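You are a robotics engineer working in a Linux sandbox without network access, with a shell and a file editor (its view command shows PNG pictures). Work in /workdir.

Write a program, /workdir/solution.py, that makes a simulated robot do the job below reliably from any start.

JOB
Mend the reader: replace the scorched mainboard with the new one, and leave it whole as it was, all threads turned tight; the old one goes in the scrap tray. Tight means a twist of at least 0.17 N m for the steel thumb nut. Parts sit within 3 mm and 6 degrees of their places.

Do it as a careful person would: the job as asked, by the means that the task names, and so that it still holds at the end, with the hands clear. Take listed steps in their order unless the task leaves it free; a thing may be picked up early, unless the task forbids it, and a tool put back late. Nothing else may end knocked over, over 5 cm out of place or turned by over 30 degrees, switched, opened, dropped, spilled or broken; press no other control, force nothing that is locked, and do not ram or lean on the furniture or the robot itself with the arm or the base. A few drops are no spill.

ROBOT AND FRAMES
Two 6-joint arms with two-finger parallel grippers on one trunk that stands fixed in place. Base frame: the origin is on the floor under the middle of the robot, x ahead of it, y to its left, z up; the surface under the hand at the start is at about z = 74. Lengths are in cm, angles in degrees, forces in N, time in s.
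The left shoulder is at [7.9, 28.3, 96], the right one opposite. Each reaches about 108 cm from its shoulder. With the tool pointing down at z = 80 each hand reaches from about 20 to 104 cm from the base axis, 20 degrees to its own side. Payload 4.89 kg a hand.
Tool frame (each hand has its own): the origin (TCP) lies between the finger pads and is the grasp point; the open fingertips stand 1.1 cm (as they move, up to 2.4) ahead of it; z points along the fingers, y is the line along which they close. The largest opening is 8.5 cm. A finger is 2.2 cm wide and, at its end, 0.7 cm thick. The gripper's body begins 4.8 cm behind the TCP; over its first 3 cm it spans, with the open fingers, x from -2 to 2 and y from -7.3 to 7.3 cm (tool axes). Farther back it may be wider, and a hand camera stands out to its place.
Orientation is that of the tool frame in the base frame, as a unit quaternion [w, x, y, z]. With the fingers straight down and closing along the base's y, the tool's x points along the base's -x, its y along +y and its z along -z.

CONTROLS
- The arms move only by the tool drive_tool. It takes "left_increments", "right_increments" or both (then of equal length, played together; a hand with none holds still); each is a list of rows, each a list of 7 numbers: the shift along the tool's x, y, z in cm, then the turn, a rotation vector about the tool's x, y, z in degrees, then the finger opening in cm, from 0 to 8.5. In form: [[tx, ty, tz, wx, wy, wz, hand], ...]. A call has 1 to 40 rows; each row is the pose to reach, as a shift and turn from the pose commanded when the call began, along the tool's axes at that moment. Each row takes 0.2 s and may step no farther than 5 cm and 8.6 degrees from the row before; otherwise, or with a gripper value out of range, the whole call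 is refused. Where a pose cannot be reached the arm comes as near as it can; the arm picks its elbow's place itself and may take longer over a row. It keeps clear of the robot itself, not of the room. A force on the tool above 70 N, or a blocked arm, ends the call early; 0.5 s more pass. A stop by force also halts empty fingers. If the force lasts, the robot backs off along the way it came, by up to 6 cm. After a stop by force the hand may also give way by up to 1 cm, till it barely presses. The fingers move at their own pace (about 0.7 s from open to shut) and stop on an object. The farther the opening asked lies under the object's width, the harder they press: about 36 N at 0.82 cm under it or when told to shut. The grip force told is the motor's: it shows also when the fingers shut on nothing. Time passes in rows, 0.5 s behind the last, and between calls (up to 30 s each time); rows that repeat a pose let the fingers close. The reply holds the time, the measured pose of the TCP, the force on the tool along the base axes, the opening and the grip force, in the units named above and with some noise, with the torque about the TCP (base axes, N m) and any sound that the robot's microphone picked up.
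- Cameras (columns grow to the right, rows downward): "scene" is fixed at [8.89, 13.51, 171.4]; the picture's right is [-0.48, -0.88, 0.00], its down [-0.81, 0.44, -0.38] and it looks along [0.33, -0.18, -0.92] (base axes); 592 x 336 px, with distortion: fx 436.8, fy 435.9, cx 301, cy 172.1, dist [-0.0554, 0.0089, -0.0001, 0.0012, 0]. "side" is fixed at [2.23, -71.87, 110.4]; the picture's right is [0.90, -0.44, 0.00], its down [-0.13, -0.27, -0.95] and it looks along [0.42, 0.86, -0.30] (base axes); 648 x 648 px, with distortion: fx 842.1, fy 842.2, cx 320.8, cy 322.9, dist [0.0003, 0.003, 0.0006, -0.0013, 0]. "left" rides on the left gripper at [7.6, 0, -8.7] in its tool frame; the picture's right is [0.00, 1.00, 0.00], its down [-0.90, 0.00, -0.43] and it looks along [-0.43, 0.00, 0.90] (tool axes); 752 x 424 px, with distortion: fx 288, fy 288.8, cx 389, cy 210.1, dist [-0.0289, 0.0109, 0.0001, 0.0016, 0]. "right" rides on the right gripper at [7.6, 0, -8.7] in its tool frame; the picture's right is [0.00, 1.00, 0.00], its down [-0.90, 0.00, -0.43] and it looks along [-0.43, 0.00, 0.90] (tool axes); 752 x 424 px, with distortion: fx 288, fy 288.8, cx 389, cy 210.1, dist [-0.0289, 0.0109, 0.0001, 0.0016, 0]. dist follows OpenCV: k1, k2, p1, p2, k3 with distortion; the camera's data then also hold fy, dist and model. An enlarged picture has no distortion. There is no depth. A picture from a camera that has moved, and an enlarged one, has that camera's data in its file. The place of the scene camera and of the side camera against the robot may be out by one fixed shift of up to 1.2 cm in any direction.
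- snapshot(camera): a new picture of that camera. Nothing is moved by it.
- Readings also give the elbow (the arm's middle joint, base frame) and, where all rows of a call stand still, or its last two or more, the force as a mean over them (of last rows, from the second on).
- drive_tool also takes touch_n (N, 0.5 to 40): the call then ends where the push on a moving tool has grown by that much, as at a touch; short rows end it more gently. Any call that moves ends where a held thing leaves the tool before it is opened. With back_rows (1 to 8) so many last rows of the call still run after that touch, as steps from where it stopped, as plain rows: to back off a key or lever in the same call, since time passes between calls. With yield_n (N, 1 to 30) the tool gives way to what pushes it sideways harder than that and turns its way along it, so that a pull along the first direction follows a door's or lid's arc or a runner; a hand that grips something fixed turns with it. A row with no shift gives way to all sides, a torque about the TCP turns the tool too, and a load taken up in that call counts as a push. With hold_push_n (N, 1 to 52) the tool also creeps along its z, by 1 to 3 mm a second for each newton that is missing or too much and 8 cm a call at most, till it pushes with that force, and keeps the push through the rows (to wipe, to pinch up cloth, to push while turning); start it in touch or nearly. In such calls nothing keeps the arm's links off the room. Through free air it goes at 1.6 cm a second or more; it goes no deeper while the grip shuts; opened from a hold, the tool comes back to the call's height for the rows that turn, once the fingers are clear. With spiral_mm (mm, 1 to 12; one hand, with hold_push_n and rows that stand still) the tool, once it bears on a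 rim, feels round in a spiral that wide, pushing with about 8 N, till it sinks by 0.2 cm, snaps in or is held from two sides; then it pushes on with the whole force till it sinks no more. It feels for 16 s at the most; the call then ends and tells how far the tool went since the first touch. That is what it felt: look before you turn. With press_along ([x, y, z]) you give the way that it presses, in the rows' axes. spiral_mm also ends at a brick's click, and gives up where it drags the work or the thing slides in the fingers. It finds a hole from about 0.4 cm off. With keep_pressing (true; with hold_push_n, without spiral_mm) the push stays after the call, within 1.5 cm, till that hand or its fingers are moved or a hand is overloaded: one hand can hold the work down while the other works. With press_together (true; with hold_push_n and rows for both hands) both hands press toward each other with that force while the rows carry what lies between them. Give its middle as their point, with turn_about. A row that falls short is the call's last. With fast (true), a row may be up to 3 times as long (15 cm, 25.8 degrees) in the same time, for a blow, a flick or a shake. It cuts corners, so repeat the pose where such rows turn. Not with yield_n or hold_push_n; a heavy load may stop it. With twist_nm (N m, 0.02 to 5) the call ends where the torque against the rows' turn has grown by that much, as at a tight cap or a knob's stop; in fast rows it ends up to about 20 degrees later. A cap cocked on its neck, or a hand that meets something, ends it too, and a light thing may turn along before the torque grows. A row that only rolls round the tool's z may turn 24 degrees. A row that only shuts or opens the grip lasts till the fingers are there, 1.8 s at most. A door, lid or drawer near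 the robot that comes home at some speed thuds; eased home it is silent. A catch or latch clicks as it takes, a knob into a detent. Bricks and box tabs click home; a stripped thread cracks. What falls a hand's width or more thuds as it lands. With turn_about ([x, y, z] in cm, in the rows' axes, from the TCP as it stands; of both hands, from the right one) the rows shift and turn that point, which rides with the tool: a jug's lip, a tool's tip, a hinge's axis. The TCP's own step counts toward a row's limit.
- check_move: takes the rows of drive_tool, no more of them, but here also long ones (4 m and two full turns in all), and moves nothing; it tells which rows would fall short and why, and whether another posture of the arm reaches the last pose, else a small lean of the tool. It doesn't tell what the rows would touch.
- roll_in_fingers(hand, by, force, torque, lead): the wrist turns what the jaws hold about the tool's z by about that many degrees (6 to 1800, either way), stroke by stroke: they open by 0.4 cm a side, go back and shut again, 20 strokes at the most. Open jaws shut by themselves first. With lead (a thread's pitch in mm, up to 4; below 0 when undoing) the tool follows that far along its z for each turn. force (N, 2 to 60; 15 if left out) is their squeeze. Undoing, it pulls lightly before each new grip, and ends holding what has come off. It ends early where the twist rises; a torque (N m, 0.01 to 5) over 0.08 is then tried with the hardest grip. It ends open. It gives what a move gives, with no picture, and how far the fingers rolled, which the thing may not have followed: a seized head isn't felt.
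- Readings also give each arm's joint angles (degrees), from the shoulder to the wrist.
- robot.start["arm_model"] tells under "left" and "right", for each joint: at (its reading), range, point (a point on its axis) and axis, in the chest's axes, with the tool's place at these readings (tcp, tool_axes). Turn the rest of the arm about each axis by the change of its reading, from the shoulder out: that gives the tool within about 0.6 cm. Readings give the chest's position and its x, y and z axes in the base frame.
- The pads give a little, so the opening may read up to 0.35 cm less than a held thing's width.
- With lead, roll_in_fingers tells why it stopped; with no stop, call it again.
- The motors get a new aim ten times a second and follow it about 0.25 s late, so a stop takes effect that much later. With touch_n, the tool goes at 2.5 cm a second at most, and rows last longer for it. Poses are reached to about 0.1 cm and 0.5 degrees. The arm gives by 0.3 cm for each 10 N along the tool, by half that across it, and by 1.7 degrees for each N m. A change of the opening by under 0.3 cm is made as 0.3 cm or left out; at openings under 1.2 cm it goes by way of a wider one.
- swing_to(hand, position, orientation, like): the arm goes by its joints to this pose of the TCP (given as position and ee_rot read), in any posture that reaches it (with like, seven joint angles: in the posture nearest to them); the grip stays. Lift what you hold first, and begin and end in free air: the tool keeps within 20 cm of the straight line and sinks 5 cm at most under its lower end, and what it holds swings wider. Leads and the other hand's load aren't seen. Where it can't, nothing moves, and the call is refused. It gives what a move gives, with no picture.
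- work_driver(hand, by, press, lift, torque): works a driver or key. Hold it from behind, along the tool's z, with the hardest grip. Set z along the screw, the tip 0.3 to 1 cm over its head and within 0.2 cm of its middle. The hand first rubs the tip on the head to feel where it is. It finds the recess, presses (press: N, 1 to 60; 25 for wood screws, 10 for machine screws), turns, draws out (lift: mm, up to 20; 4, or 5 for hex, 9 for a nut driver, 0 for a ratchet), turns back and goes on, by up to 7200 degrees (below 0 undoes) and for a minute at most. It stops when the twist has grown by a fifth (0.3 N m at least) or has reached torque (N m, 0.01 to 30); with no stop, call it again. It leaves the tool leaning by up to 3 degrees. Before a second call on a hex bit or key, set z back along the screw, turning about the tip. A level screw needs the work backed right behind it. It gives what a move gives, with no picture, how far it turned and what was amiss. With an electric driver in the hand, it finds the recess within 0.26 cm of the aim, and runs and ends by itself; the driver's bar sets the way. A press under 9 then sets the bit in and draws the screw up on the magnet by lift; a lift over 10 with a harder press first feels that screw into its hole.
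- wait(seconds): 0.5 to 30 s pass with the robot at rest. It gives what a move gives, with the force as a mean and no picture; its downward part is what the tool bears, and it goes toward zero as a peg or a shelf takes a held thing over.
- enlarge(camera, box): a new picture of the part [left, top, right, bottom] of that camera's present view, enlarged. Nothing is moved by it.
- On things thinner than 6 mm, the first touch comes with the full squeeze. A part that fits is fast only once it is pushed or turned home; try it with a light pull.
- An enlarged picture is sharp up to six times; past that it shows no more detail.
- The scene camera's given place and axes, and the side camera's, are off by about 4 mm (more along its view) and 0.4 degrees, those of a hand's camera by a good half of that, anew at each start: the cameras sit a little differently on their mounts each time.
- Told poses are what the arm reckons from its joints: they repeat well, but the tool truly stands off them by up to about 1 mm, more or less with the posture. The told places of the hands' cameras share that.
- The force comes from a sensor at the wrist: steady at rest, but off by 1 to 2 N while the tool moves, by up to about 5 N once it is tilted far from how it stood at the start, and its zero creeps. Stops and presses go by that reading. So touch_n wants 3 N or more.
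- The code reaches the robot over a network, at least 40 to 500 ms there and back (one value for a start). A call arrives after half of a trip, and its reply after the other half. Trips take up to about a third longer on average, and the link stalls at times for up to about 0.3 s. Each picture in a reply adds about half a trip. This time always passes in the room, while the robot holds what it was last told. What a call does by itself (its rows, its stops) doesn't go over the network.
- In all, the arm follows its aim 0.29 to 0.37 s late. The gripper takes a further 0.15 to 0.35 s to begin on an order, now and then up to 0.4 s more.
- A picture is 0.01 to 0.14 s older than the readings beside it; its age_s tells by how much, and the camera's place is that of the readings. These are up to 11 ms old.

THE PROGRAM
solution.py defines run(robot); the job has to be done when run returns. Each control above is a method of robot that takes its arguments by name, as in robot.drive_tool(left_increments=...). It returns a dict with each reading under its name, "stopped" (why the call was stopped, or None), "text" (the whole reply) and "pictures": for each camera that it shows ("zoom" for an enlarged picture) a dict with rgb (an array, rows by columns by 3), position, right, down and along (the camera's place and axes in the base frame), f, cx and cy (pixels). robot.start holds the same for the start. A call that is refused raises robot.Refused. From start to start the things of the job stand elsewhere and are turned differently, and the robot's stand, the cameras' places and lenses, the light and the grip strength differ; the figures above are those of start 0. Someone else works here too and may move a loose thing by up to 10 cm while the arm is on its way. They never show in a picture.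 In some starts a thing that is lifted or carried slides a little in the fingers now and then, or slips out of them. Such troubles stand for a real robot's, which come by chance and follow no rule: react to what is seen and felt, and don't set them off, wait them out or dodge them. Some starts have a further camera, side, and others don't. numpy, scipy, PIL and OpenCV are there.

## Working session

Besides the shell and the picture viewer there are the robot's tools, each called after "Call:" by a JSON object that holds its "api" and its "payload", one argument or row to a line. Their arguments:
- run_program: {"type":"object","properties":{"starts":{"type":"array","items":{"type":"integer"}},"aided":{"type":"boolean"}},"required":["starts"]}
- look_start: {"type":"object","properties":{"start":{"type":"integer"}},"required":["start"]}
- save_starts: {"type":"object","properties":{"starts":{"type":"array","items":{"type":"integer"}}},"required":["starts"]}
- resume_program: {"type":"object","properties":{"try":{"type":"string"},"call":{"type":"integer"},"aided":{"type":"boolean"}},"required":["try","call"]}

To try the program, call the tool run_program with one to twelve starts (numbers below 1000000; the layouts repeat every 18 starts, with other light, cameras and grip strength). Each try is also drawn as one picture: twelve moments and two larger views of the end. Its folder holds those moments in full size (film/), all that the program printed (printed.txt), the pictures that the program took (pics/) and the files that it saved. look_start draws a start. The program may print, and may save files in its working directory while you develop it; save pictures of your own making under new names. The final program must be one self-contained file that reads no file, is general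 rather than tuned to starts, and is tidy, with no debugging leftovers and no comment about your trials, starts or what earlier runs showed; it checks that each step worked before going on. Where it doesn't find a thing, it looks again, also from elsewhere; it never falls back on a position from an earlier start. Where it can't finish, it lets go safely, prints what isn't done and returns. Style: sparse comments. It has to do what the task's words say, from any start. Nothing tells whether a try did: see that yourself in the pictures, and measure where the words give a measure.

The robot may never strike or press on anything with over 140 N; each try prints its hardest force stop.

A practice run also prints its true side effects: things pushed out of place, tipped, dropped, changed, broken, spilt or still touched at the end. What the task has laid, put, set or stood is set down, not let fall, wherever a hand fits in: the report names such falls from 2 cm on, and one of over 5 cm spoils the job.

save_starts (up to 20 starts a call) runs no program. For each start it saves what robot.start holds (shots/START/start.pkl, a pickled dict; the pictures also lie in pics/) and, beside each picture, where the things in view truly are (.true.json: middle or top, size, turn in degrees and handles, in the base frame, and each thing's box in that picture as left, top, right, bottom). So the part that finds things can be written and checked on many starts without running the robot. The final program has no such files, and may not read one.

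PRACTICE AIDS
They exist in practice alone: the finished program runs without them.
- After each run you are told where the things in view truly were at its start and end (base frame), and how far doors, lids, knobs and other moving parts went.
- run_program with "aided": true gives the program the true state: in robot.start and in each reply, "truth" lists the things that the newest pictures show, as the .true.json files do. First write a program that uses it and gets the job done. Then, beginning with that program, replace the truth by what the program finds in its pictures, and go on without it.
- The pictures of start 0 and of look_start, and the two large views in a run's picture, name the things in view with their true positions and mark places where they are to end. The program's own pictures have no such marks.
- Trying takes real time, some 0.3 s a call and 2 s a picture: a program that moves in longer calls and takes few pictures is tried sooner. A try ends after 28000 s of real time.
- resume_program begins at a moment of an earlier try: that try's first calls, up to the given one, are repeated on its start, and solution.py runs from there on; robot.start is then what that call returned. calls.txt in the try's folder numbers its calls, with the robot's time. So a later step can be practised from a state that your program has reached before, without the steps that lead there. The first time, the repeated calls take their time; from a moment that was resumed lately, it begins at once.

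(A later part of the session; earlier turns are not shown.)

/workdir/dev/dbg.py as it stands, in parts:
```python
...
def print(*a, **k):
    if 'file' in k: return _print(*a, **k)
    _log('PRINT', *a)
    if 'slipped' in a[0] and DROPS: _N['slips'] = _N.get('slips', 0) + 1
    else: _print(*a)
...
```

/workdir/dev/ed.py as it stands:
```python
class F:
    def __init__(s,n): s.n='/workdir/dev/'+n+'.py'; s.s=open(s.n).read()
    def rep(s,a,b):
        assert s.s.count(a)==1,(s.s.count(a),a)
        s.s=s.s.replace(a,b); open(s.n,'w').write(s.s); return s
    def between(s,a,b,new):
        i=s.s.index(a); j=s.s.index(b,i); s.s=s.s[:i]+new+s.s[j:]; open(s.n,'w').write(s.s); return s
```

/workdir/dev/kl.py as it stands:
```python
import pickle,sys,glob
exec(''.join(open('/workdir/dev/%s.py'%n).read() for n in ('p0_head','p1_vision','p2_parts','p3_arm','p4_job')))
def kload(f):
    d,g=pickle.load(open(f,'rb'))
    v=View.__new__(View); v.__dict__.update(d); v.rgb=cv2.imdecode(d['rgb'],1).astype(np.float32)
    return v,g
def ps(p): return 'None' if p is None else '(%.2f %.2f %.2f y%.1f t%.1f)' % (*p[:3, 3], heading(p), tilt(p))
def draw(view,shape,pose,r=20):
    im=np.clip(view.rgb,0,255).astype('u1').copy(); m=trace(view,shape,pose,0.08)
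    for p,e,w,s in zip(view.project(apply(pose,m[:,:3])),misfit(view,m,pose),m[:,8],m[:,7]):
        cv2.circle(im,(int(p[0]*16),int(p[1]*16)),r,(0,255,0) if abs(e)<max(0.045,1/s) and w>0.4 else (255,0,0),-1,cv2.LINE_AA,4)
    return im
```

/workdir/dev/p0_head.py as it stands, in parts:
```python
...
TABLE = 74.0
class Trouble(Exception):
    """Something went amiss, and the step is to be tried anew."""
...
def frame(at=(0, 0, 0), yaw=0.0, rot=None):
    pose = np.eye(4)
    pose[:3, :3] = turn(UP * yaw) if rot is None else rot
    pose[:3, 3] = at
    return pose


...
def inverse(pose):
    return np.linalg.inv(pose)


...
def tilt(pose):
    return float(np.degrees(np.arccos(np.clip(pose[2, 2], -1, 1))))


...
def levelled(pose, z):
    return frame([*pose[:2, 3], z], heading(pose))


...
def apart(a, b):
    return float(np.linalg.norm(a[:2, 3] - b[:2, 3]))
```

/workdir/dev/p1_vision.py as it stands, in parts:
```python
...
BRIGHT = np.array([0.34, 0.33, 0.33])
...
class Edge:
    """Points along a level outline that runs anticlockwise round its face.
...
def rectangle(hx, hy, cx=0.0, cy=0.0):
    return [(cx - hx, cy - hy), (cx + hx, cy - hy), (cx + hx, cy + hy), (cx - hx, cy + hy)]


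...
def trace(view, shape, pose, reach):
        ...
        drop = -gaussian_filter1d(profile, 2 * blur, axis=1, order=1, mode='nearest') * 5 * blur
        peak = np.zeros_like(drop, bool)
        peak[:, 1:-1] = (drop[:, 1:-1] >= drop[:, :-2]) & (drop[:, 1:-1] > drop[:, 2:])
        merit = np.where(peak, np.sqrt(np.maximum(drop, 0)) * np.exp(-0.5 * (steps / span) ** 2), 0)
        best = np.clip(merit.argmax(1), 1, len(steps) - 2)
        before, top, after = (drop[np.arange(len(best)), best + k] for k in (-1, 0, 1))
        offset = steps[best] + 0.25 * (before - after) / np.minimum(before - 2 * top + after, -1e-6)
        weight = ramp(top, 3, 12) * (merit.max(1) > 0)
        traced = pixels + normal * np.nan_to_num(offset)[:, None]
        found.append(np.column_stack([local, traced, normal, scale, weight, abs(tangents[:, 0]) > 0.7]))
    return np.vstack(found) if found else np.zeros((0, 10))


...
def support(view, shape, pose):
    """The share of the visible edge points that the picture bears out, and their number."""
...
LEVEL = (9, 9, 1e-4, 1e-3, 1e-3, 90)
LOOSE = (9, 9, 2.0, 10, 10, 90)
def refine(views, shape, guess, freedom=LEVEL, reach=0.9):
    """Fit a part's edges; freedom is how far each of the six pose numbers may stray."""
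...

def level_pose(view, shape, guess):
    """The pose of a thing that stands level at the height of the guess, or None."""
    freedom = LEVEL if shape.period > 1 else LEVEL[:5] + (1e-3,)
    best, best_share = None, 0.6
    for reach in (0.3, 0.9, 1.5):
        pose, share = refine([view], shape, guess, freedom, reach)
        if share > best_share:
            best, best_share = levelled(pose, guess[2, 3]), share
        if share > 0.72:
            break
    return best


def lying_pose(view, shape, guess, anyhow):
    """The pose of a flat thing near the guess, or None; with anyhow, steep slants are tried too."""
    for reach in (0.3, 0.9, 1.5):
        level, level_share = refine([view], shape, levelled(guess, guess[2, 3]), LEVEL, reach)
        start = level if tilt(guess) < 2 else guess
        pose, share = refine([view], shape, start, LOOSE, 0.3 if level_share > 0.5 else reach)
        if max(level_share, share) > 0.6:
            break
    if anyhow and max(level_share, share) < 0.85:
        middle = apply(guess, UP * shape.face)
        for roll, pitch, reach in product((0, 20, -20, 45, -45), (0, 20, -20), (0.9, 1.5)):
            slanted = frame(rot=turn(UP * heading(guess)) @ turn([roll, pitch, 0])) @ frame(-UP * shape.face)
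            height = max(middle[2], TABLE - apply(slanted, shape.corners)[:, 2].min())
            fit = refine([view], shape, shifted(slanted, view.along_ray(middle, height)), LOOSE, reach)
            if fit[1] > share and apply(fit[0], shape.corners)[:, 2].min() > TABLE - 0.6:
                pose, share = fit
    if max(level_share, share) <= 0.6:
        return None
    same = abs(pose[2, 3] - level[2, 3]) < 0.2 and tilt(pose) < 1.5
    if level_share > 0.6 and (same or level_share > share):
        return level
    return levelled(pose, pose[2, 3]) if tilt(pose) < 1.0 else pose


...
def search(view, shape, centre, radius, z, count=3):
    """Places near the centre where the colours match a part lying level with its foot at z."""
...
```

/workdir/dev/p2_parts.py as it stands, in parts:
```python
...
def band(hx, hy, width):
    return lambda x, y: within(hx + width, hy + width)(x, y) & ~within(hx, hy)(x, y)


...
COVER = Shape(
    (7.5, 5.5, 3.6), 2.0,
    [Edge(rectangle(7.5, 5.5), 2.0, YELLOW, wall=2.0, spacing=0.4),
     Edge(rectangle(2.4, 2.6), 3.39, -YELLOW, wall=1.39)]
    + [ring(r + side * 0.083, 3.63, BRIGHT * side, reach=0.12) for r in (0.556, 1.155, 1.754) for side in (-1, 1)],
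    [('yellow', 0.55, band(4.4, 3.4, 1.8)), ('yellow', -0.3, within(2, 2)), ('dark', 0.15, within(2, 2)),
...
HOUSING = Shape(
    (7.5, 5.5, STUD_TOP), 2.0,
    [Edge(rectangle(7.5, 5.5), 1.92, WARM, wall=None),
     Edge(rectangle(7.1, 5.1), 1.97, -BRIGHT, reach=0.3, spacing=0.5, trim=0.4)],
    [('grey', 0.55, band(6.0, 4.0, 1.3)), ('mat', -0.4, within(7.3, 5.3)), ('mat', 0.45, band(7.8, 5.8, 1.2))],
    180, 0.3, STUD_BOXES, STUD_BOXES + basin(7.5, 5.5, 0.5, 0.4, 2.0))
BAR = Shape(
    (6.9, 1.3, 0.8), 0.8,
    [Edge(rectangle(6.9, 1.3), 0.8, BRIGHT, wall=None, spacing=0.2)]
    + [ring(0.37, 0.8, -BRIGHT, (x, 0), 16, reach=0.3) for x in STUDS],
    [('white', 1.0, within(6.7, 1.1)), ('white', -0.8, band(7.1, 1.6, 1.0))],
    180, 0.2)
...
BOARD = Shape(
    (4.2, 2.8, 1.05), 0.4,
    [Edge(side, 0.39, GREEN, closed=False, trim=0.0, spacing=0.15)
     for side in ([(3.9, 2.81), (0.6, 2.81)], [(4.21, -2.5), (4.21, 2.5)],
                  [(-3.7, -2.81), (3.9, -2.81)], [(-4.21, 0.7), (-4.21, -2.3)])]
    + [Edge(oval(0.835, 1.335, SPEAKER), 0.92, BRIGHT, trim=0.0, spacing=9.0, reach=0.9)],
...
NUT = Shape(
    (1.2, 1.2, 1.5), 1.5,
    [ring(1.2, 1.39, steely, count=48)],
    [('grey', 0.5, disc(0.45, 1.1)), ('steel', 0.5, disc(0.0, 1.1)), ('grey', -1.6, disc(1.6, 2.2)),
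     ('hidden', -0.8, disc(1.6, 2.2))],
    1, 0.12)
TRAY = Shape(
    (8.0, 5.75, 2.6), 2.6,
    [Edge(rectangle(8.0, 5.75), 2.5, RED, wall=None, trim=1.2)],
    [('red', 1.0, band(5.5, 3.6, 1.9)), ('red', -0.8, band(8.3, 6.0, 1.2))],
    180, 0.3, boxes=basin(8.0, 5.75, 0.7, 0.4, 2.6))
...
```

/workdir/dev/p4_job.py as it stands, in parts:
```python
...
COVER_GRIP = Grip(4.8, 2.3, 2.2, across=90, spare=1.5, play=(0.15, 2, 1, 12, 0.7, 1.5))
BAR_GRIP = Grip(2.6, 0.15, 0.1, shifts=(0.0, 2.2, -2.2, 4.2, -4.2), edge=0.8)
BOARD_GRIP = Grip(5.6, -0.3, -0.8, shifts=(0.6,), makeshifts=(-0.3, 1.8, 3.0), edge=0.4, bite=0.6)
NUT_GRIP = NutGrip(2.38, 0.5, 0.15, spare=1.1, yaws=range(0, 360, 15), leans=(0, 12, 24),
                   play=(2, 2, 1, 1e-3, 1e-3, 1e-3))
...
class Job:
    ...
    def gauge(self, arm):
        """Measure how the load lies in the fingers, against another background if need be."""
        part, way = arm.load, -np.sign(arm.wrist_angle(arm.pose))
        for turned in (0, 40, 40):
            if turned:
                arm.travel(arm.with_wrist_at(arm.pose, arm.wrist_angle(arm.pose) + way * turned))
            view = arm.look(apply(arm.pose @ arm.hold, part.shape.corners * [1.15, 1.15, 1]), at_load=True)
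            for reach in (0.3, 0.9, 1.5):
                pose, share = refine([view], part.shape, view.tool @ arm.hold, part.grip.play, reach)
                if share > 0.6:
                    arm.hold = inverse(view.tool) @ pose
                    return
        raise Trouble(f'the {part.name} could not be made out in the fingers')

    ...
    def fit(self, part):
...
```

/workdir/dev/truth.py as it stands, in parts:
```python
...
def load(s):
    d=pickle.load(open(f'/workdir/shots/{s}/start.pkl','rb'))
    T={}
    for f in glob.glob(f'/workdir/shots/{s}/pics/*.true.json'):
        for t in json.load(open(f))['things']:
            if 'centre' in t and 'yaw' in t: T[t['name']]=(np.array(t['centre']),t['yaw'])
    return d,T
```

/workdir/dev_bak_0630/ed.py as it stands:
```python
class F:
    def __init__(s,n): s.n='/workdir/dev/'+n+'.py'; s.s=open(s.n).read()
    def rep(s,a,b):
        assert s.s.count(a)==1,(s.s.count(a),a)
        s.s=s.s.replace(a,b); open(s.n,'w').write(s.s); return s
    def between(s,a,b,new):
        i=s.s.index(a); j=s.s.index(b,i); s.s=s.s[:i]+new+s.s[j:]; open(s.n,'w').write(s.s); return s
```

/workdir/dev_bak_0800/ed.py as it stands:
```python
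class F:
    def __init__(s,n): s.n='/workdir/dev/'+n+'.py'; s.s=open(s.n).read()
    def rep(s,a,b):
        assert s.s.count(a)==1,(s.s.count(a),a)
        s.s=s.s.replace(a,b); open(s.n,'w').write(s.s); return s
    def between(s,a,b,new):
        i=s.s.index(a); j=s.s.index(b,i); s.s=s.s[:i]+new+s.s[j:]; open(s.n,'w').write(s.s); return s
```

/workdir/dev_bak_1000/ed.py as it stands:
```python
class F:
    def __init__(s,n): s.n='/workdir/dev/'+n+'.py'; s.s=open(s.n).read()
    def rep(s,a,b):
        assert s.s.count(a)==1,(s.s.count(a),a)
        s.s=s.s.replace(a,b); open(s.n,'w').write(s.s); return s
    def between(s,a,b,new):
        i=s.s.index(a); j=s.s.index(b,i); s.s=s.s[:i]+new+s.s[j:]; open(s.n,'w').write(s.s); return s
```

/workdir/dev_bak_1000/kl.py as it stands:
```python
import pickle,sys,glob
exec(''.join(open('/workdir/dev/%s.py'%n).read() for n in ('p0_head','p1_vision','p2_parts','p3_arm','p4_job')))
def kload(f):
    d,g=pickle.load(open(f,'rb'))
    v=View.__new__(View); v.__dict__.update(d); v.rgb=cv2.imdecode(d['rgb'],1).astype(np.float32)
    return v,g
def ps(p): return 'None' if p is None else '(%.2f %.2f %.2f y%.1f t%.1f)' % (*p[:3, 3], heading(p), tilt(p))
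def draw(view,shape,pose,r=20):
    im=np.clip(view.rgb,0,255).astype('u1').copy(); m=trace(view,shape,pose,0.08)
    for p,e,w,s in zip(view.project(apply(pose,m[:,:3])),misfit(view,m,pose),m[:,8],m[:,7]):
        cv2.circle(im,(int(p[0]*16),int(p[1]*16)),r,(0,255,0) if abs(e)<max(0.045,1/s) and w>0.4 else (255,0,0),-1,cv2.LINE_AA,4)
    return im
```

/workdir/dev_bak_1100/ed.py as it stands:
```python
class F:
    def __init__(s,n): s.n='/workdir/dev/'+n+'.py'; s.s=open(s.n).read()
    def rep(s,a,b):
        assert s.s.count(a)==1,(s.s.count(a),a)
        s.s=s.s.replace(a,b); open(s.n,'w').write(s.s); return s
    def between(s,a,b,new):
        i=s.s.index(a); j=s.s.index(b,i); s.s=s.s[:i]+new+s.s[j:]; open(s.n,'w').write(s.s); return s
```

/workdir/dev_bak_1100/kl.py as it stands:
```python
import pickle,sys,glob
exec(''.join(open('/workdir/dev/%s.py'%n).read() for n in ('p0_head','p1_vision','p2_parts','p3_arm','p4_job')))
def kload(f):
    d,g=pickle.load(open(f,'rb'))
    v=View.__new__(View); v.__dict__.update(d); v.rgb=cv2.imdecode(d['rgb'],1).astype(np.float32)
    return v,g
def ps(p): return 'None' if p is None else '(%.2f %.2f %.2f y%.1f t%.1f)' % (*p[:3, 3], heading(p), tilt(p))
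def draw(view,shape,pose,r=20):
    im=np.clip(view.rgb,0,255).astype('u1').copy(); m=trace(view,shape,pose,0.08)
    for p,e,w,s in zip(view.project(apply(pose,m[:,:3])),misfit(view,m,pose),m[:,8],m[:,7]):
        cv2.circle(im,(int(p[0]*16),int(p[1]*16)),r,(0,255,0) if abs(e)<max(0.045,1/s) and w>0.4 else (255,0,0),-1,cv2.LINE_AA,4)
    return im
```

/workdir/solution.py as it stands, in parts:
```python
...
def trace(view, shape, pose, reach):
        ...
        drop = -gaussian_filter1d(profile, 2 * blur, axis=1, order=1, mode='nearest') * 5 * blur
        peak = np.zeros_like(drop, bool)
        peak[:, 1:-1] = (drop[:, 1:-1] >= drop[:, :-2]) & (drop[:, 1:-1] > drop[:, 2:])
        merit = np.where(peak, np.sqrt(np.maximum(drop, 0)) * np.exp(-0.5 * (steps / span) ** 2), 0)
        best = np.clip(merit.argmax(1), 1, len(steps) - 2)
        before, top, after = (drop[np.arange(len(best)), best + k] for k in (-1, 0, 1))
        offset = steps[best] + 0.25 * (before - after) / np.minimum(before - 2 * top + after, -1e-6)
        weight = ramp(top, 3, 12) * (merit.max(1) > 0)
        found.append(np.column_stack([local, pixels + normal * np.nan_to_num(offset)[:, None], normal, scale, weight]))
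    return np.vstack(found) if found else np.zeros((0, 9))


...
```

```bash
cd /workdir/dev && cat > t_dir2.py <<'E'
import pickle,numpy as np,collections
o=pickle.load(open('/tmp/dir0.pkl','rb'))+pickle.load(open('/tmp/dir1.pkl','rb'))
by=collections.defaultdict(list)
for f,t,p,g in o: by[t].append((f,p,g))
for t,l in sorted(by.items()):
    G=np.array([g for f,p,g in l if g]); q=lambda a:np.round(np.percentile(a,[0,2,10,50]),2).tolist()
    print('%-10s n %3d none %2d all %s  along %s n>=%d  across %s n>=%d'%(t,len(l),len(l)-len(G),q(G[:,0]),q(G[:,1]),G[:,2].min(),q(G[:,3]),G[:,4].min()))
print()
for t,l in sorted(by.items()):
    for f,p,g in sorted(l,key=lambda x:x[0]):
        if g and min(g[1],g[3])<0.5 and not ('029_start104' in f and 'bar' in t and f[27] in '23'): print(f[14:],np.round(g,2).tolist())
E
python t_dir2.py | cut -c1-150 | head -90
```

```text
bar        n 279 none 22 all [0.63, 0.7, 0.91, 0.96]  along [0.73, 0.83, 0.97, 0.99] n>=70  across [0.0, 0.18, 0.52, 0.84] n>=15
barA       n 101 none  5 all [0.63, 0.67, 0.69, 0.99]  along [0.79, 0.82, 0.84, 1.0] n>=83  across [0.0, 0.07, 0.13, 0.95] n>=27
board      n 305 none  2 all [0.76, 0.88, 0.94, 1.0]  along [0.89, 0.95, 0.98, 1.0] n>=78  across [0.61, 0.75, 0.86, 1.0] n>=51
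boardA     n 112 none 16 all [0.66, 0.67, 0.94, 1.0]  along [0.39, 0.44, 0.96, 1.0] n>=68  across [0.62, 0.77, 0.92, 1.0] n>=51
cover      n 608 none  4 all [0.67, 0.79, 0.95, 0.99]  along [0.62, 0.83, 0.93, 1.0] n>=84  across [0.68, 0.79, 0.93, 1.0] n>=67
coverA     n  71 none  3 all [0.94, 0.95, 0.99, 1.0]  along [0.91, 0.93, 0.98, 1.0] n>=136  across [0.87, 0.99, 1.0, 1.0] n>=147
heldbar    n 109 none  0 all [0.63, 0.64, 0.76, 0.98]  along [0.7, 0.78, 0.81, 0.97] n>=80  across [0.13, 0.21, 0.33, 1.0] n>=8
heldboard  n 110 none  1 all [0.82, 0.86, 0.94, 0.99]  along [0.71, 0.82, 0.94, 1.0] n>=34  across [0.79, 0.88, 0.92, 1.0] n>=42
heldcover  n  92 none  0 all [0.95, 0.96, 0.99, 1.0]  along [0.91, 0.99, 1.0, 1.0] n>=150  across [0.92, 0.96, 0.98, 0.99] n>=114
heldnut    n 194 none  0 all [0.68, 0.72, 0.78, 0.83]  along [0.42, 0.5, 0.57, 0.82] n>=12  across [0.36, 0.49, 0.66, 0.86] n>=12
housing    n 303 none 28 all [0.31, 0.64, 0.75, 0.85]  along [0.0, 0.65, 0.72, 0.86] n>=21  across [0.23, 0.51, 0.64, 0.81] n>=19
nut        n 720 none 70 all [0.6, 0.83, 0.92, 0.98]  along [0.5, 0.83, 0.92, 1.0] n>=10  across [0.5, 0.79, 0.92, 1.0] n>=5
tray       n  67 none  0 all [0.61, 0.71, 0.96, 1.0]  along [0.96, 1.0, 1.0, 1.0] n>=16  across [0.5, 0.6, 0.94, 1.0] n>=57

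021_start80/k0112_bar.pkl [0.88, 0.99, 150.0, 0.42, 38.0]
021_start80/k0115_bar.pkl [0.92, 0.98, 150.0, 0.38, 16.0]
021_start80/k0206_bar.pkl [0.85, 0.97, 150.0, 0.39, 38.0]
025_start1012/k0144_bar.pkl [0.9, 0.97, 150.0, 0.48, 27.0]
025_start1012/k0259_bar.pkl [0.65, 0.81, 83.0, 0.15, 27.0]
025_start1012/k0271_bar.pkl [0.68, 0.83, 83.0, 0.22, 27.0]
025_start1014/k0180_bar.pkl [0.65, 0.83, 83.0, 0.07, 27.0]
025_start1014/k0195_bar.pkl [0.64, 0.73, 70.0, 0.2, 15.0]
028_start1028/k0121_bar.pkl [0.91, 0.99, 150.0, 0.48, 27.0]
029_start1040/k0272_bar.pkl [0.87, 0.97, 150.0, 0.47, 38.0]
029_start1042/k0154_bar.pkl [0.7, 0.84, 150.0, 0.13, 38.0]
029_start1042/k0241_bar.pkl [0.7, 0.84, 150.0, 0.13, 38.0]
029_start1042/k0244_bar.pkl [0.74, 0.84, 150.0, 0.19, 27.0]
029_start1042/k0257_bar.pkl [0.74, 0.84, 150.0, 0.19, 27.0]
029_start1042/k0287_bar.pkl [0.74, 0.84, 150.0, 0.19, 27.0]
029_start1042/k0345_bar.pkl [0.74, 0.84, 150.0, 0.19, 27.0]
029_start1042/k0403_bar.pkl [0.74, 0.84, 150.0, 0.19, 27.0]
029_start1043/k0248_bar.pkl [0.71, 0.84, 150.0, 0.18, 38.0]
029_start1043/k0251_bar.pkl [0.76, 0.85, 150.0, 0.26, 27.0]
029_start1043/k0294_bar.pkl [0.75, 0.85, 150.0, 0.19, 27.0]
029_start1043/k0352_bar.pkl [0.74, 0.84, 150.0, 0.19, 27.0]
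029_start1043/k0410_bar.pkl [0.74, 0.84, 150.0, 0.19, 27.0]
029_start1046/k0250_bar.pkl [0.63, 0.79, 150.0, 0.0, 38.0]
025_start1012/k0256_barA.pkl [0.71, 0.84, 83.0, 0.3, 27.0]
025_start1012/k0268_barA.pkl [0.69, 0.86, 83.0, 0.19, 27.0]
025_start1012/k0275_barA.pkl [0.73, 0.88, 83.0, 0.26, 27.0]
025_start1012/k0282_barA.pkl [0.72, 0.82, 83.0, 0.41, 27.0]
025_start1012/k0289_barA.pkl [0.69, 0.82, 83.0, 0.3, 27.0]
025_start1012/k0296_barA.pkl [0.75, 0.88, 83.0, 0.33, 27.0]
025_start1012/k0303_barA.pkl [0.72, 0.87, 83.0, 0.26, 27.0]
025_start1012/k0310_barA.pkl [0.7, 0.86, 83.0, 0.37, 38.0]
025_start1012/k0317_barA.pkl [0.71, 0.82, 83.0, 0.47, 38.0]
025_start1014/k0135_barA.pkl [0.69, 0.88, 83.0, 0.11, 27.0]
025_start1014/k0142_barA.pkl [0.67, 0.87, 83.0, 0.07, 27.0]
025_start1014/k0149_barA.pkl [0.67, 0.86, 83.0, 0.11, 27.0]
025_start1014/k0156_barA.pkl [0.69, 0.88, 83.0, 0.11, 27.0]
025_start1014/k0163_barA.pkl [0.7, 0.88, 83.0, 0.17, 29.0]
025_start1014/k0170_barA.pkl [0.69, 0.88, 83.0, 0.11, 27.0]
025_start1014/k0177_barA.pkl [0.7, 0.88, 83.0, 0.15, 27.0]
025_start1014/k0184_barA.pkl [0.7, 0.88, 83.0, 0.15, 27.0]
025_start1014/k0191_barA.pkl [0.68, 0.87, 83.0, 0.11, 27.0]
025_start1022/k0236_barA.pkl [0.8, 0.91, 150.0, 0.37, 38.0]
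029_start1042/k0151_barA.pkl [0.7, 0.84, 150.0, 0.13, 38.0]
029_start1042/k0254_barA.pkl [0.7, 0.84, 150.0, 0.13, 38.0]
029_start1042/k0284_barA.pkl [0.7, 0.84, 150.0, 0.13, 38.0]
029_start1042/k0342_barA.pkl [0.63, 0.79, 150.0, 0.0, 38.0]
029_start1042/k0400_barA.pkl [0.7, 0.84, 150.0, 0.13, 38.0]
029_start1043/k0176_barA.pkl [0.7, 0.84, 150.0, 0.13, 38.0]
029_start1043/k0291_barA.pkl [0.7, 0.84, 150.0, 0.13, 38.0]
029_start1043/k0349_barA.pkl [0.7, 0.84, 150.0, 0.13, 38.0]
029_start1043/k0407_barA.pkl [0.7, 0.84, 150.0, 0.13, 38.0]
029_start1046/k0247_barA.pkl [0.63, 0.79, 150.0, 0.0, 38.0]
025_start1023/k0225_boardA.pkl [0.69, 0.44, 82.0, 0.99, 71.0]
025_start1023/k0232_boardA.pkl [0.67, 0.39, 82.0, 1.0, 71.0]
025_start1023/k0240_boardA.pkl [0.67, 0.4, 82.0, 0.99, 71.0]
029_start1042/k0161_heldbar.pkl [0.63, 0.79, 123.0, 0.13, 38.0]
029_start1042/k0265_heldbar.pkl [0.76, 0.8, 111.0, 0.42, 12.0]
029_start1042/k0295_heldbar.pkl [0.78, 0.82, 111.0, 0.42, 12.0]
029_start1042/k0310_heldbar.pkl [0.75, 0.81, 101.0, 0.42, 19.0]
029_start1042/k0353_heldbar.pkl [0.8, 0.86, 111.0, 0.33, 12.0]
029_start1042/k0368_heldbar.pkl [0.78, 0.83, 111.0, 0.33, 12.0]
029_start1042/k0383_heldbar.pkl [0.8, 0.85, 109.0, 0.33, 12.0]
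029_start1042/k0411_heldbar.pkl [0.75, 0.83, 122.0, 0.19, 16.0]
029_start1042/k0424_heldbar.pkl [0.78, 0.84, 122.0, 0.31, 16.0]
029_start1043/k0272_heldbar.pkl [0.71, 0.8, 91.0, 0.26, 19.0]
029_start1043/k0302_heldbar.pkl [0.8, 0.85, 99.0, 0.25, 8.0]
029_start1043/k0317_heldbar.pkl [0.69, 0.79, 91.0, 0.21, 19.0]
029_start1043/k0330_heldbar.pkl [0.64, 0.7, 83.0, 0.37, 19.0]
029_start1043/k0375_heldbar.pkl [0.69, 0.78, 89.0, 0.26, 19.0]
029_start1043/k0390_heldbar.pkl [0.63, 0.7, 80.0, 0.32, 19.0]
029_start1043/k0433_heldbar.pkl [0.7, 0.81, 89.0, 0.21, 19.0]
021_start69/k0047_heldnut.pkl [0.81, 0.42, 12.0, 1.0, 24.0]
021_start69/k0319_heldnut.pkl [0.71, 0.88, 24.0, 0.43, 14.0]
021_start76/k0252_heldnut.pkl [0.68, 0.88, 24.0, 0.36, 14.0]
028_start1025/k0353_heldnut.pkl [0.79, 1.0, 24.0, 0.43, 14.0]
028_start1035/k0481_heldnut.pkl [0.76, 0.43, 14.0, 0.96, 24.0]
```

```bash
cd /workdir/dev && python - <<'E'
from ed import F
f=F('p1_vision')
f.rep("""        traced = pixels + normal * np.nan_to_num(offset)[:, None]
        found.append(np.column_stack([local, traced, normal, scale, weight, abs(tangents[:, 0]) > 0.7]))
    return np.vstack(found) if found else np.zeros((0, 10))""","""        found.append(np.column_stack([local, pixels + normal * np.nan_to_num(offset)[:, None], normal, scale, weight]))
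    return np.vstack(found) if found else np.zeros((0, 9))""")
f.between("def level_pose(","    if anyhow and max(level_share, share) < 0.85:",'''def best_fit(view, shape, guess, freedom):
    """Look for the edges ever farther from the guess, till nearly all are borne out."""
    best = guess, 0.0
    for reach in (0.3, 0.9, 1.5):
        best = max(best, refine([view], shape, guess, freedom, reach), key=lambda fit: fit[1])
        if best[1] > 0.8:
            break
    return best


def level_pose(view, shape, guess):
    """The pose of a thing that stands level at the height of the guess, or None."""
    pose, share = best_fit(view, shape, guess, LEVEL if shape.period > 1 else LEVEL[:5] + (1e-3,))
    return levelled(pose, guess[2, 3]) if share > 0.6 else None


def lying_pose(view, shape, guess, anyhow):
    """The pose of a flat thing near the guess, or None; with anyhow, steep slants are tried too."""
    level, level_share = best_fit(view, shape, levelled(guess, guess[2, 3]), LEVEL)
    pose, share = best_fit(view, shape, level if tilt(guess) < 2 else guess, LOOSE)
''')
f.rep("same = abs(pose[2, 3] - level[2, 3]) < 0.2 and tilt(pose) < 1.5","same = apart(pose, level) < 0.4 and abs(pose[2, 3] - level[2, 3]) < 0.2 and tilt(pose) < 1.5")
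f=F('p2_parts')
f.rep("""    [Edge(rectangle(6.9, 1.3), 0.8, BRIGHT, wall=None, spacing=0.2)]
""","""    [Edge([(6.9 * s, 1.3 * s), (-6.9 * s, 1.3 * s)], 0.8, BRIGHT, None, spacing=0.45, closed=False) for s in (-1, 1)]
    + [Edge([(6.9 * s, -1.3 * s), (6.9 * s, 1.3 * s)], 0.8, BRIGHT, None, spacing=0.1, closed=False) for s in (-1, 1)]
""")
f=F('p4_job')
f.between("""            for reach in (0.3, 0.9, 1.5):
                pose, share = refine([view], part.shape, view.tool""","""        raise Trouble(f'the {part.name} could not be made out""","""            pose, share = best_fit(view, part.shape, view.tool @ arm.hold, part.grip.play)
            if share > 0.6:
                arm.hold = inverse(view.tool) @ pose
                return
""")
E
cat > t_dir.py <<'E'
from kl import *
import glob,sys,os
SH={'bar':BAR,'board':BOARD,'cover':COVER,'housing':HOUSING,'nut':NUT,'tray':TRAY}
GR={'bar':BAR_GRIP,'board':BOARD_GRIP,'cover':COVER_GRIP,'nut':NUT_GRIP}
out=[]
for f,tag,old,g0 in pickle.load(open('/tmp/dir%s.pkl'%sys.argv[1],'rb')):
    held=tag.startswith('held'); any_=tag.endswith('A'); n=tag.replace('held','').rstrip('A')
    v,g=kload(f); s=SH[n]; p=None
    if held:
        p,sh=best_fit(v,s,g,GR[n].play); p=p if sh>0.6 else None
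    elif n in('nut','housing','tray'):
        if n=='tray': g=search(v,TRAY,g[:3,3],3,TABLE,1)[0][0]
        p=level_pose(v,s,g)
    else: p=lying_pose(v,s,g,any_)
    out.append((f,tag,old,p,support(v,s,p)[0] if p is not None else 0))
pickle.dump(out,open('/tmp/new%s.pkl'%sys.argv[1],'wb'))
E
cat > t_dir2.py <<'E'
from kl import *
import collections
o=pickle.load(open('/tmp/new0.pkl','rb'))+pickle.load(open('/tmp/new1.pkl','rb'))
by=collections.defaultdict(list)
for f,t,a,b,s in o:
    if b is not None: by[t].append(s)
for t,l in sorted(by.items()): print(t,len(l),np.round(np.percentile(l,[0,2,10,50]),2))
for f,t,a,b,s in sorted(o,key=lambda x:(x[1],x[0])):
    if (a is None)!=(b is None) or a is not None and (np.linalg.norm(a[:3,3]-b[:3,3])>0.08 or abs(tilt(a)-tilt(b))>1): print(f[14:-4].replace('_start',' '),ps(a),'->',ps(b),'%.2f'%s)
E
(timeout 570 python t_dir.py 0 & timeout 570 python t_dir.py 1; wait); python t_dir2.py | cut -c1-130
```

```text
bar 247 [0.7  0.82 0.87 0.94]
barA 81 [0.6  0.63 0.9  1.  ]
board 303 [0.81 0.88 0.94 1.  ]
boardA 96 [0.66 0.67 0.93 1.  ]
cover 604 [0.67 0.79 0.95 0.99]
coverA 68 [0.94 0.95 0.99 1.  ]
heldbar 106 [0.62 0.64 0.7  0.98]
heldboard 109 [0.82 0.86 0.94 0.99]
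heldcover 92 [0.95 0.96 0.99 1.  ]
heldnut 194 [0.68 0.72 0.78 0.83]
housing 275 [0.31 0.64 0.75 0.85]
nut 650 [0.6  0.83 0.92 0.98]
tray 67 [0.61 0.71 0.96 1.  ]
025 1012/k0259_bar (43.61 27.34 77.39 y89.2 t48.5) -> None 0.00
025 1012/k0271_bar (43.29 25.99 75.51 y92.1 t33.4) -> None 0.00
025 1014/k0180_bar (56.33 24.74 74.76 y56.3 t25.3) -> None 0.00
025 1014/k0195_bar (55.06 25.83 78.28 y62.1 t0.0) -> None 0.00
028 1026/k0144_bar (52.50 8.82 76.13 y66.1 t0.0) -> None 0.00
029 1041/k0310_bar (86.91 0.85 76.66 y87.1 t2.0) -> (86.89 0.85 76.70 y87.0 t0.0) 0.84
029 1042/k0154_bar (56.41 27.54 74.00 y94.0 t0.0) -> (56.49 26.44 74.00 y94.0 t0.0) 0.99
029 1042/k0241_bar (57.98 33.78 74.00 y96.2 t0.0) -> (58.10 32.67 74.00 y96.2 t0.0) 1.00
029 1042/k0244_bar (57.97 33.77 74.00 y96.2 t0.0) -> (58.09 32.64 74.00 y96.2 t0.0) 1.00
029 1042/k0257_bar (57.83 33.70 74.00 y93.1 t0.0) -> (57.89 32.59 74.00 y93.1 t0.0) 1.00
029 1042/k0287_bar (57.99 33.81 74.00 y97.0 t0.0) -> (58.13 32.69 74.00 y97.0 t0.0) 1.00
029 1042/k0345_bar (34.03 29.33 74.00 y96.8 t0.0) -> None 0.00
029 1042/k0403_bar (58.00 33.87 74.00 y101.7 t0.0) -> (58.23 32.76 74.00 y101.7 t0.0) 1.00
029 1043/k0248_bar (56.03 17.32 74.00 y94.1 t0.0) -> (56.11 16.20 74.00 y94.1 t0.0) 1.00
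029 1043/k0251_bar (56.07 17.32 74.00 y94.1 t0.0) -> None 0.00
029 1043/k0294_bar (56.06 19.06 74.00 y87.3 t0.0) -> None 0.00
029 1043/k0352_bar (58.10 15.75 74.00 y88.6 t0.0) -> None 0.00
029 1043/k0410_bar (56.10 22.11 74.00 y88.9 t0.0) -> None 0.00
029 1046/k0250_bar (56.20 -17.81 74.00 y131.8 t0.0) -> (54.98 -16.44 74.00 y131.8 t0.0) 1.00
025 1012/k0256_barA (43.33 27.78 78.00 y97.2 t45.5) -> (43.21 28.60 79.03 y97.9 t41.0) 0.65
025 1012/k0268_barA (43.32 27.20 77.56 y98.6 t44.5) -> None 0.00
025 1012/k0275_barA (43.27 27.26 77.23 y99.1 t27.7) -> (42.93 28.54 79.06 y95.4 t36.8) 0.69
025 1012/k0282_barA (45.51 26.69 76.34 y98.2 t23.7) -> (45.47 26.94 75.96 y98.0 t18.6) 0.60
025 1012/k0289_barA (45.53 26.81 75.45 y96.4 t21.1) -> None 0.00
025 1012/k0303_barA (45.50 27.51 76.14 y96.7 t22.7) -> None 0.00
025 1012/k0310_barA (45.48 28.24 77.09 y96.8 t41.7) -> None 0.00
025 1012/k0317_barA (45.45 28.35 76.76 y97.2 t38.2) -> None 0.00
025 1014/k0135_barA (54.80 26.95 76.66 y55.7 t27.3) -> None 0.00
025 1014/k0142_barA (54.70 26.61 75.72 y55.1 t26.2) -> None 0.00
025 1014/k0149_barA (54.76 26.62 75.11 y54.8 t23.1) -> None 0.00
025 1014/k0156_barA (56.53 25.61 75.67 y52.4 t25.0) -> None 0.00
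025 1014/k0163_barA (57.35 26.65 76.07 y53.7 t24.8) -> None 0.00
025 1014/k0170_barA (56.63 25.66 76.30 y52.1 t27.5) -> None 0.00
025 1014/k0177_barA (56.64 25.72 75.88 y52.0 t25.8) -> None 0.00
025 1014/k0184_barA (56.84 25.99 76.17 y52.2 t22.4) -> None 0.00
025 1014/k0191_barA (56.24 25.02 78.28 y50.8 t50.5) -> None 0.00
025 1016/k0245_barA (53.86 11.34 74.01 y106.5 t2.8) -> (53.87 11.34 73.97 y106.6 t1.1) 1.00
025 1022/k0236_barA (63.44 13.92 78.48 y97.8 t14.3) -> (63.37 13.92 78.11 y97.8 t18.7) 1.00
028 1026/k0148_barA (52.92 12.06 74.09 y66.2 t0.0) -> (52.92 12.06 74.06 y66.2 t1.0) 1.00
028 1029/k0321_barA (44.37 5.59 76.65 y62.4 t0.0) -> (44.38 5.58 76.64 y62.3 t1.6) 1.00
028 1033/k0138_barA (58.57 8.48 74.00 y62.5 t4.2) -> None 0.00
029 1042/k0151_barA (56.41 27.51 74.00 y94.0 t0.0) -> (56.48 26.44 74.11 y94.0 t0.0) 1.00
029 1042/k0254_barA (57.82 33.68 74.00 y93.1 t0.0) -> (57.88 32.57 74.00 y93.1 t0.0) 1.00
029 1042/k0284_barA (57.99 33.78 74.00 y97.0 t0.0) -> (58.13 32.68 74.00 y97.0 t0.0) 1.00
029 1042/k0342_barA (33.96 30.00 74.00 y96.9 t0.0) -> (34.18 28.20 74.00 y96.9 t0.0) 1.00
029 1042/k0400_barA (58.01 33.84 74.00 y101.7 t0.0) -> (58.24 32.75 74.00 y101.7 t0.0) 1.00
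029 1043/k0176_barA (56.00 17.30 74.00 y94.1 t0.0) -> (56.08 16.19 74.00 y94.1 t0.0) 1.00
029 1043/k0291_barA (56.02 19.02 74.00 y87.3 t0.0) -> (55.97 17.91 74.00 y87.3 t0.0) 1.00
029 1043/k0349_barA (58.05 15.76 74.00 y88.6 t0.0) -> (58.02 14.65 74.00 y88.6 t0.0) 1.00
029 1043/k0407_barA (56.04 22.09 74.00 y89.0 t0.0) -> (56.02 20.99 74.00 y89.0 t0.0) 1.00
029 1046/k0247_barA (56.21 -17.80 74.00 y131.8 t0.0) -> (54.95 -16.40 74.08 y131.9 t0.0) 1.00
025 1020/k0184_board (52.79 -12.79 75.44 y-177.3 t22.0) -> (52.68 -12.76 75.82 y-177.3 t19.3) 0.93
029 1043/k0244_boardA (70.90 18.08 75.64 y-92.2 t1.1) -> (70.90 18.08 75.62 y-92.1 t0.0) 0.88
029 1042/k0161_heldbar (58.01 33.62 80.11 y95.8 t0.1) -> (58.13 32.47 80.10 y95.8 t0.2) 0.99
029 1042/k0411_heldbar (49.90 8.75 79.81 y101.7 t3.0) -> (49.85 8.97 79.83 y101.7 t3.1) 0.65
029 1043/k0272_heldbar (70.88 16.04 80.30 y87.8 t8.5) -> (70.89 16.30 80.27 y87.8 t8.4) 0.64
029 1043/k0317_heldbar (70.78 16.16 80.26 y87.6 t9.4) -> None 0.00
029 1043/k0330_heldbar (70.66 15.34 80.33 y87.7 t11.6) -> None 0.00
029 1043/k0375_heldbar (70.66 16.42 80.28 y88.4 t11.7) -> (70.67 16.69 80.22 y88.4 t11.9) 0.62
029 1043/k0390_heldbar (70.67 14.97 80.37 y88.7 t11.4) -> None 0.00
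029 1043/k0433_heldbar (70.52 16.85 80.32 y88.9 t10.5) -> (70.53 17.14 80.25 y88.9 t10.4) 0.66
```

```bash
cd /workdir/dev && python - <<'E'
from ed import F
f=F('p1_vision')
f.between("def best_fit(","def level_pose(",'''def best_fit(view, shape, guess, freedom):
    """Look for the edges ever farther from the guess, till nearly all are borne out."""
    best = guess, 0.0
    for reach, slide in [(0.3, 0), (0.9, 0), (1.5, 0)] + [(0.3, slide) for slide in shape.slides]:
        start = best[0] @ frame((slide, 0, 0)) if slide else guess
        best = max(best, refine([view], shape, start, freedom, reach), key=lambda fit: fit[1])
        if best[1] > 0.88:
            break
    return best


''')
f=F('p2_parts')
f.rep('''    period: the turn after which it looks the same; screens: boxes of it that hide its own edges."""

    def __init__(self, size, face, edges=(), patches=(), period=180, grain=0.3, screens=(), boxes=None):
        self.size, self.face, self.edges, self.patches = size, face, edges, patches
        self.period, self.grain, self.screens = period, grain, screens
''','''    period: the turn after which it looks the same; screens: boxes of it that hide its own edges;
    slides: lengthwise shifts that are worth a try because they change its look so little."""

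    def __init__(self, size, face, edges=(), patches=(), period=180, grain=0.3, screens=(), boxes=None, slides=()):
        self.size, self.face, self.edges, self.patches = size, face, edges, patches
        self.period, self.grain, self.screens, self.slides = period, grain, screens, slides
''')
f.rep("""('white', -0.8, band(7.1, 1.6, 1.0))],
    180, 0.2)""","""('white', -0.8, band(7.1, 1.6, 1.0))],
    180, 0.2, slides=(0.5, -0.5, 1.0, -1.0, 1.5, -1.5, 2.0, -2.0))""")
E
cat > t_off.py <<'E'
from kl import *
import collections,sys
o=pickle.load(open('/tmp/new%s.pkl'%sys.argv[1],'rb'))
res=collections.Counter(); rng=np.random.default_rng(1)
for f,t,a,b,s in o:
    if t not in('bar','heldbar') or (t=='bar' and rng.random()<0.6): continue
    v,g=kload(f)
    def fit(g):
        if t=='bar': p=lying_pose(v,BAR,g,False); return p,(support(v,BAR,p)[0] if p is not None else 0)
        p,s=best_fit(v,BAR,g,BAR_GRIP.play); return (p if s>0.6 else None),s
    p0,s0=fit(g)
    if s0<0.8: print('weak',f[14:],ps(p0),'%.2f'%s0); continue
    for d in (0.4,0.8,1.3,2.0,3.0):
        d*=rng.choice([-1,1]); p,s=fit(p0@frame((d,0.05,0),0.3))
        k='none' if p is None else 'ok' if apart(p,p0)<0.12 else 'WRONG'
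        res[t,abs(d),k]+=1
        if k=='WRONG' and abs(d)<2.5: print(f[14:],d,'%.2f off %.2f'%(s,apart(p,p0)))
for k in sorted(res): print(k,res[k])
E
(timeout 570 python t_off.py 0 >/tmp/o0.txt & timeout 570 python t_off.py 1 > /tmp/o1.txt; wait); cat /tmp/o0.txt /tmp/o1.txt | cut -c1-120
```

```text
021_start69/k0225_heldbar.pkl -2.0 0.67 off 0.59
weak 021_start72/k0122_heldbar.pkl (56.15 11.51 79.97 y65.9 t0.3) 0.71
021_start79/k0209_bar.pkl -2.0 0.62 off 4.25
021_start80/k0115_bar.pkl 1.3 0.79 off 0.21
021_start80/k0115_bar.pkl 2.0 0.87 off 0.17
025_start1012/k0141_bar.pkl -1.3 0.62 off 0.40
weak 025_start1014/k0138_bar.pkl None 0.00
weak 025_start1014/k0152_bar.pkl None 0.00
weak 025_start1014/k0159_bar.pkl None 0.00
weak 025_start1014/k0173_bar.pkl None 0.00
weak 025_start1014/k0180_bar.pkl None 0.00
weak 025_start1014/k0187_bar.pkl None 0.00
025_start1016/k0248_bar.pkl -2.0 0.67 off 3.00
025_start1022/k0230_heldbar.pkl 2.0 0.74 off 0.51
028_start1024/k0258_heldbar.pkl 1.3 0.84 off 0.19
028_start1030/k0259_bar.pkl 2.0 0.60 off 0.36
028_start1031/k0318_heldbar.pkl 1.3 0.64 off 0.48
028_start1033/k0238_heldbar.pkl -2.0 0.67 off 0.60
028_start1034/k0265_heldbar.pkl 1.3 0.71 off 1.84
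029_start1036/k0234_bar.pkl -2.0 0.68 off 3.00
weak 029_start1043/k0259_heldbar.pkl (70.84 15.18 79.93 y87.1 t0.1) 0.79
029_start1043/k0272_heldbar.pkl -1.3 0.65 off 0.38
029_start1043/k0302_heldbar.pkl -0.4 0.98 off 0.26
029_start1043/k0302_heldbar.pkl -0.8 0.98 off 0.26
029_start1043/k0302_heldbar.pkl -1.3 0.98 off 0.26
weak 029_start1043/k0317_heldbar.pkl (70.70 14.24 80.59 y87.6 t9.3) 0.62
weak 029_start1043/k0360_heldbar.pkl (70.70 15.52 80.00 y88.0 t0.4) 0.79
029_start1043/k0375_heldbar.pkl -1.3 0.67 off 0.37
029_start1043/k0418_heldbar.pkl -0.4 0.96 off 0.23
029_start1043/k0433_heldbar.pkl -1.3 0.67 off 0.32
029_start1043/k0433_heldbar.pkl -2.0 0.67 off 0.32
029_start1045/k0234_heldbar.pkl -1.3 0.72 off 1.29
('bar', np.float64(0.4), 'ok') 46
('bar', np.float64(0.8), 'ok') 46
('bar', np.float64(1.3), 'WRONG') 2
('bar', np.float64(1.3), 'none') 2
('bar', np.float64(1.3), 'ok') 42
('bar', np.float64(2.0), 'WRONG') 5
('bar', np.float64(2.0), 'none') 2
('bar', np.float64(2.0), 'ok') 39
('bar', np.float64(3.0), 'WRONG') 9
('bar', np.float64(3.0), 'none') 16
('bar', np.float64(3.0), 'ok') 21
('heldbar', np.float64(0.4), 'WRONG') 2
('heldbar', np.float64(0.4), 'ok') 55
('heldbar', np.float64(0.8), 'WRONG') 1
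('heldbar', np.float64(0.8), 'ok') 56
('heldbar', np.float64(1.3), 'WRONG') 8
('heldbar', np.float64(1.3), 'none') 1
('heldbar', np.float64(1.3), 'ok') 48
('heldbar', np.float64(2.0), 'WRONG') 4
('heldbar', np.float64(2.0), 'none') 3
('heldbar', np.float64(2.0), 'ok') 50
('heldbar', np.float64(3.0), 'WRONG') 6
('heldbar', np.float64(3.0), 'none') 24
('heldbar', np.float64(3.0), 'ok') 27
021_start75/k0112_bar.pkl -2.0 0.62 off 4.16
021_start76/k0190_bar.pkl -2.0 0.68 off 3.00
weak 021_start77/k0219_bar.pkl (38.73 8.85 76.70 y36.7 t0.0) 0.80
021_start78/k0207_heldbar.pkl -0.8 0.78 off 0.24
021_start78/k0207_heldbar.pkl 1.3 0.78 off 0.24
021_start78/k0207_heldbar.pkl 2.0 0.77 off 0.40
021_start80/k0195_heldbar.pkl 0.8 0.76 off 0.28
021_start80/k0195_heldbar.pkl 2.0 0.76 off 0.28
025_start1012/k0245_bar.pkl -2.0 0.68 off 3.01
weak 025_start1012/k0278_bar.pkl None 0.00
weak 025_start1012/k0285_bar.pkl None 0.00
weak 025_start1012/k0313_bar.pkl None 0.00
025_start1022/k0129_bar.pkl 2.0 0.65 off 3.57
028_start1024/k0132_bar.pkl -2.0 0.65 off 3.54
028_start1025/k0267_heldbar.pkl 2.0 0.62 off 0.59
028_start1028/k0224_heldbar.pkl -2.0 0.75 off 0.60
029_start1039/k0256_heldbar.pkl -2.0 0.71 off 0.60
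029_start1042/k0265_heldbar.pkl -0.4 0.96 off 0.18
029_start1042/k0265_heldbar.pkl 1.3 0.96 off 0.18
029_start1042/k0265_heldbar.pkl -2.0 0.96 off 0.18
029_start1042/k0295_heldbar.pkl -2.0 0.72 off 0.35
029_start1042/k0310_heldbar.pkl -2.0 0.72 off 0.43
weak 029_start1042/k0353_heldbar.pkl (50.32 7.81 80.06 y96.8 t0.2) 0.80
029_start1042/k0368_heldbar.pkl 2.0 0.71 off 0.53
029_start1042/k0383_heldbar.pkl -2.0 0.73 off 0.47
029_start1042/k0411_heldbar.pkl -2.0 0.73 off 0.39
029_start1042/k0424_heldbar.pkl -2.0 0.75 off 0.47
('bar', np.float64(0.4), 'ok') 41
('bar', np.float64(0.8), 'ok') 41
('bar', np.float64(1.3), 'ok') 41
('bar', np.float64(2.0), 'WRONG') 5
('bar', np.float64(2.0), 'ok') 36
('bar', np.float64(3.0), 'WRONG') 8
('bar', np.float64(3.0), 'none') 11
('bar', np.float64(3.0), 'ok') 22
('heldbar', np.float64(0.4), 'WRONG') 1
('heldbar', np.float64(0.4), 'ok') 46
('heldbar', np.float64(0.8), 'WRONG') 2
('heldbar', np.float64(0.8), 'ok') 45
('heldbar', np.float64(1.3), 'WRONG') 2
('heldbar', np.float64(1.3), 'none') 1
('heldbar', np.float64(1.3), 'ok') 44
('heldbar', np.float64(2.0), 'WRONG') 12
('heldbar', np.float64(2.0), 'none') 3
('heldbar', np.float64(2.0), 'ok') 32
('heldbar', np.float64(3.0), 'WRONG') 6
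('heldbar', np.float64(3.0), 'none') 18
('heldbar', np.float64(3.0), 'ok') 23
```

```bash
cd /workdir/dev && python - <<'E'
from ed import F
f=F('p1_vision')
f.between("def best_fit(","def level_pose(",'''def best_fit(view, shape, guess, freedom):
    """Look for the edges ever farther from the guess, till nearly all are borne out."""
    best = guess, 0.0
    for reach in (0.3, 0.9, 1.5):
        best = max(best, refine([view], shape, guess, freedom, reach), key=lambda fit: fit[1])
        if best[1] > 0.88:
            return best
    if shape.slender and best[1] > 0.35:
        slid = [best[0] @ frame((x, 0, 0)) for x in np.linspace(-4, 4, 101)]
        start = max(slid, key=lambda pose: np.prod(support(view, shape, pose)))
        return refine([view], shape, start, freedom, 0.2)
    return best


''')
f=F('p2_parts')
f.rep('''    period: the turn after which it looks the same; screens: boxes of it that hide its own edges;
    slides: lengthwise shifts that are worth a try because they change its look so little."""

    def __init__(self, size, face, edges=(), patches=(), period=180, grain=0.3, screens=(), boxes=None, slides=()):
        self.size, self.face, self.edges, self.patches = size, face, edges, patches
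        self.period, self.grain, self.screens, self.slides = period, grain, screens, slides
''','''    period: the turn after which it looks the same; screens: boxes of it that hide its own edges."""

    def __init__(self, size, face, edges=(), patches=(), period=180, grain=0.3, screens=(), boxes=None):
        self.size, self.face, self.edges, self.patches = size, face, edges, patches
        self.period, self.grain, self.screens = period, grain, screens
        self.slender = size[0] > 4 * size[1]
''')
f.rep("""    180, 0.2, slides=(0.5, -0.5, 1.0, -1.0, 1.5, -1.5, 2.0, -2.0))""","""    180, 0.2)""")
E
sed -i "s/rng.random()<0.6/rng.random()<0.8/; s/(0.4,0.8,1.3,2.0,3.0)/(0.5,1.3,2.5)/; s/abs(d)<2.5/True/" t_off.py
(timeout 570 python t_off.py 0 >/tmp/o0.txt & timeout 570 python t_off.py 1 > /tmp/o1.txt; wait); cat /tmp/o0.txt /tmp/o1.txt | cut -c1-120
```

```text
weak 021_start72/k0122_heldbar.pkl (56.15 11.51 79.97 y65.9 t0.3) 0.71
weak 025_start1014/k0159_bar.pkl None 0.00
weak 025_start1014/k0187_bar.pkl None 0.00
weak 025_start1014/k0195_bar.pkl None 0.00
weak 025_start1015/k0346_bar.pkl None 0.00
weak 028_start1026/k0144_bar.pkl (52.96 11.96 76.37 y58.7 t46.2) 0.69
028_start1030/k0248_heldbar.pkl 1.3 0.68 off 0.33
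weak 029_start1043/k0272_heldbar.pkl (70.89 16.30 80.27 y87.8 t8.5) 0.64
029_start1043/k0317_heldbar.pkl 0.5 0.61 off 1.44
029_start1043/k0317_heldbar.pkl -1.3 0.61 off 1.44
029_start1043/k0317_heldbar.pkl 2.5 0.61 off 1.44
weak 029_start1043/k0433_heldbar.pkl (70.53 17.14 80.26 y88.9 t10.6) 0.65
('bar', np.float64(0.5), 'ok') 22
('bar', np.float64(1.3), 'ok') 22
('bar', np.float64(2.5), 'ok') 22
('heldbar', np.float64(0.5), 'WRONG') 1
('heldbar', np.float64(0.5), 'none') 1
('heldbar', np.float64(0.5), 'ok') 56
('heldbar', np.float64(1.3), 'WRONG') 2
('heldbar', np.float64(1.3), 'none') 3
('heldbar', np.float64(1.3), 'ok') 53
('heldbar', np.float64(2.5), 'WRONG') 1
('heldbar', np.float64(2.5), 'none') 3
('heldbar', np.float64(2.5), 'ok') 54
021_start76/k0196_heldbar.pkl 1.3 0.70 off 0.32
021_start78/k0207_heldbar.pkl -1.3 0.78 off 0.24
weak 021_start80/k0206_bar.pkl (67.02 13.67 76.70 y100.5 t0.0) 0.70
weak 025_start1012/k0278_bar.pkl None 0.00
weak 025_start1012/k0285_bar.pkl None 0.00
weak 025_start1012/k0292_bar.pkl None 0.00
028_start1029/k0315_heldbar.pkl 0.5 0.65 off 0.27
029_start1042/k0310_heldbar.pkl -1.3 0.64 off 1.25
('bar', np.float64(0.5), 'ok') 30
('bar', np.float64(1.3), 'ok') 30
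('bar', np.float64(2.5), 'ok') 30
('heldbar', np.float64(0.5), 'WRONG') 1
('heldbar', np.float64(0.5), 'ok') 47
('heldbar', np.float64(1.3), 'WRONG') 3
('heldbar', np.float64(1.3), 'none') 3
('heldbar', np.float64(1.3), 'ok') 42
('heldbar', np.float64(2.5), 'none') 2
('heldbar', np.float64(2.5), 'ok') 46
```

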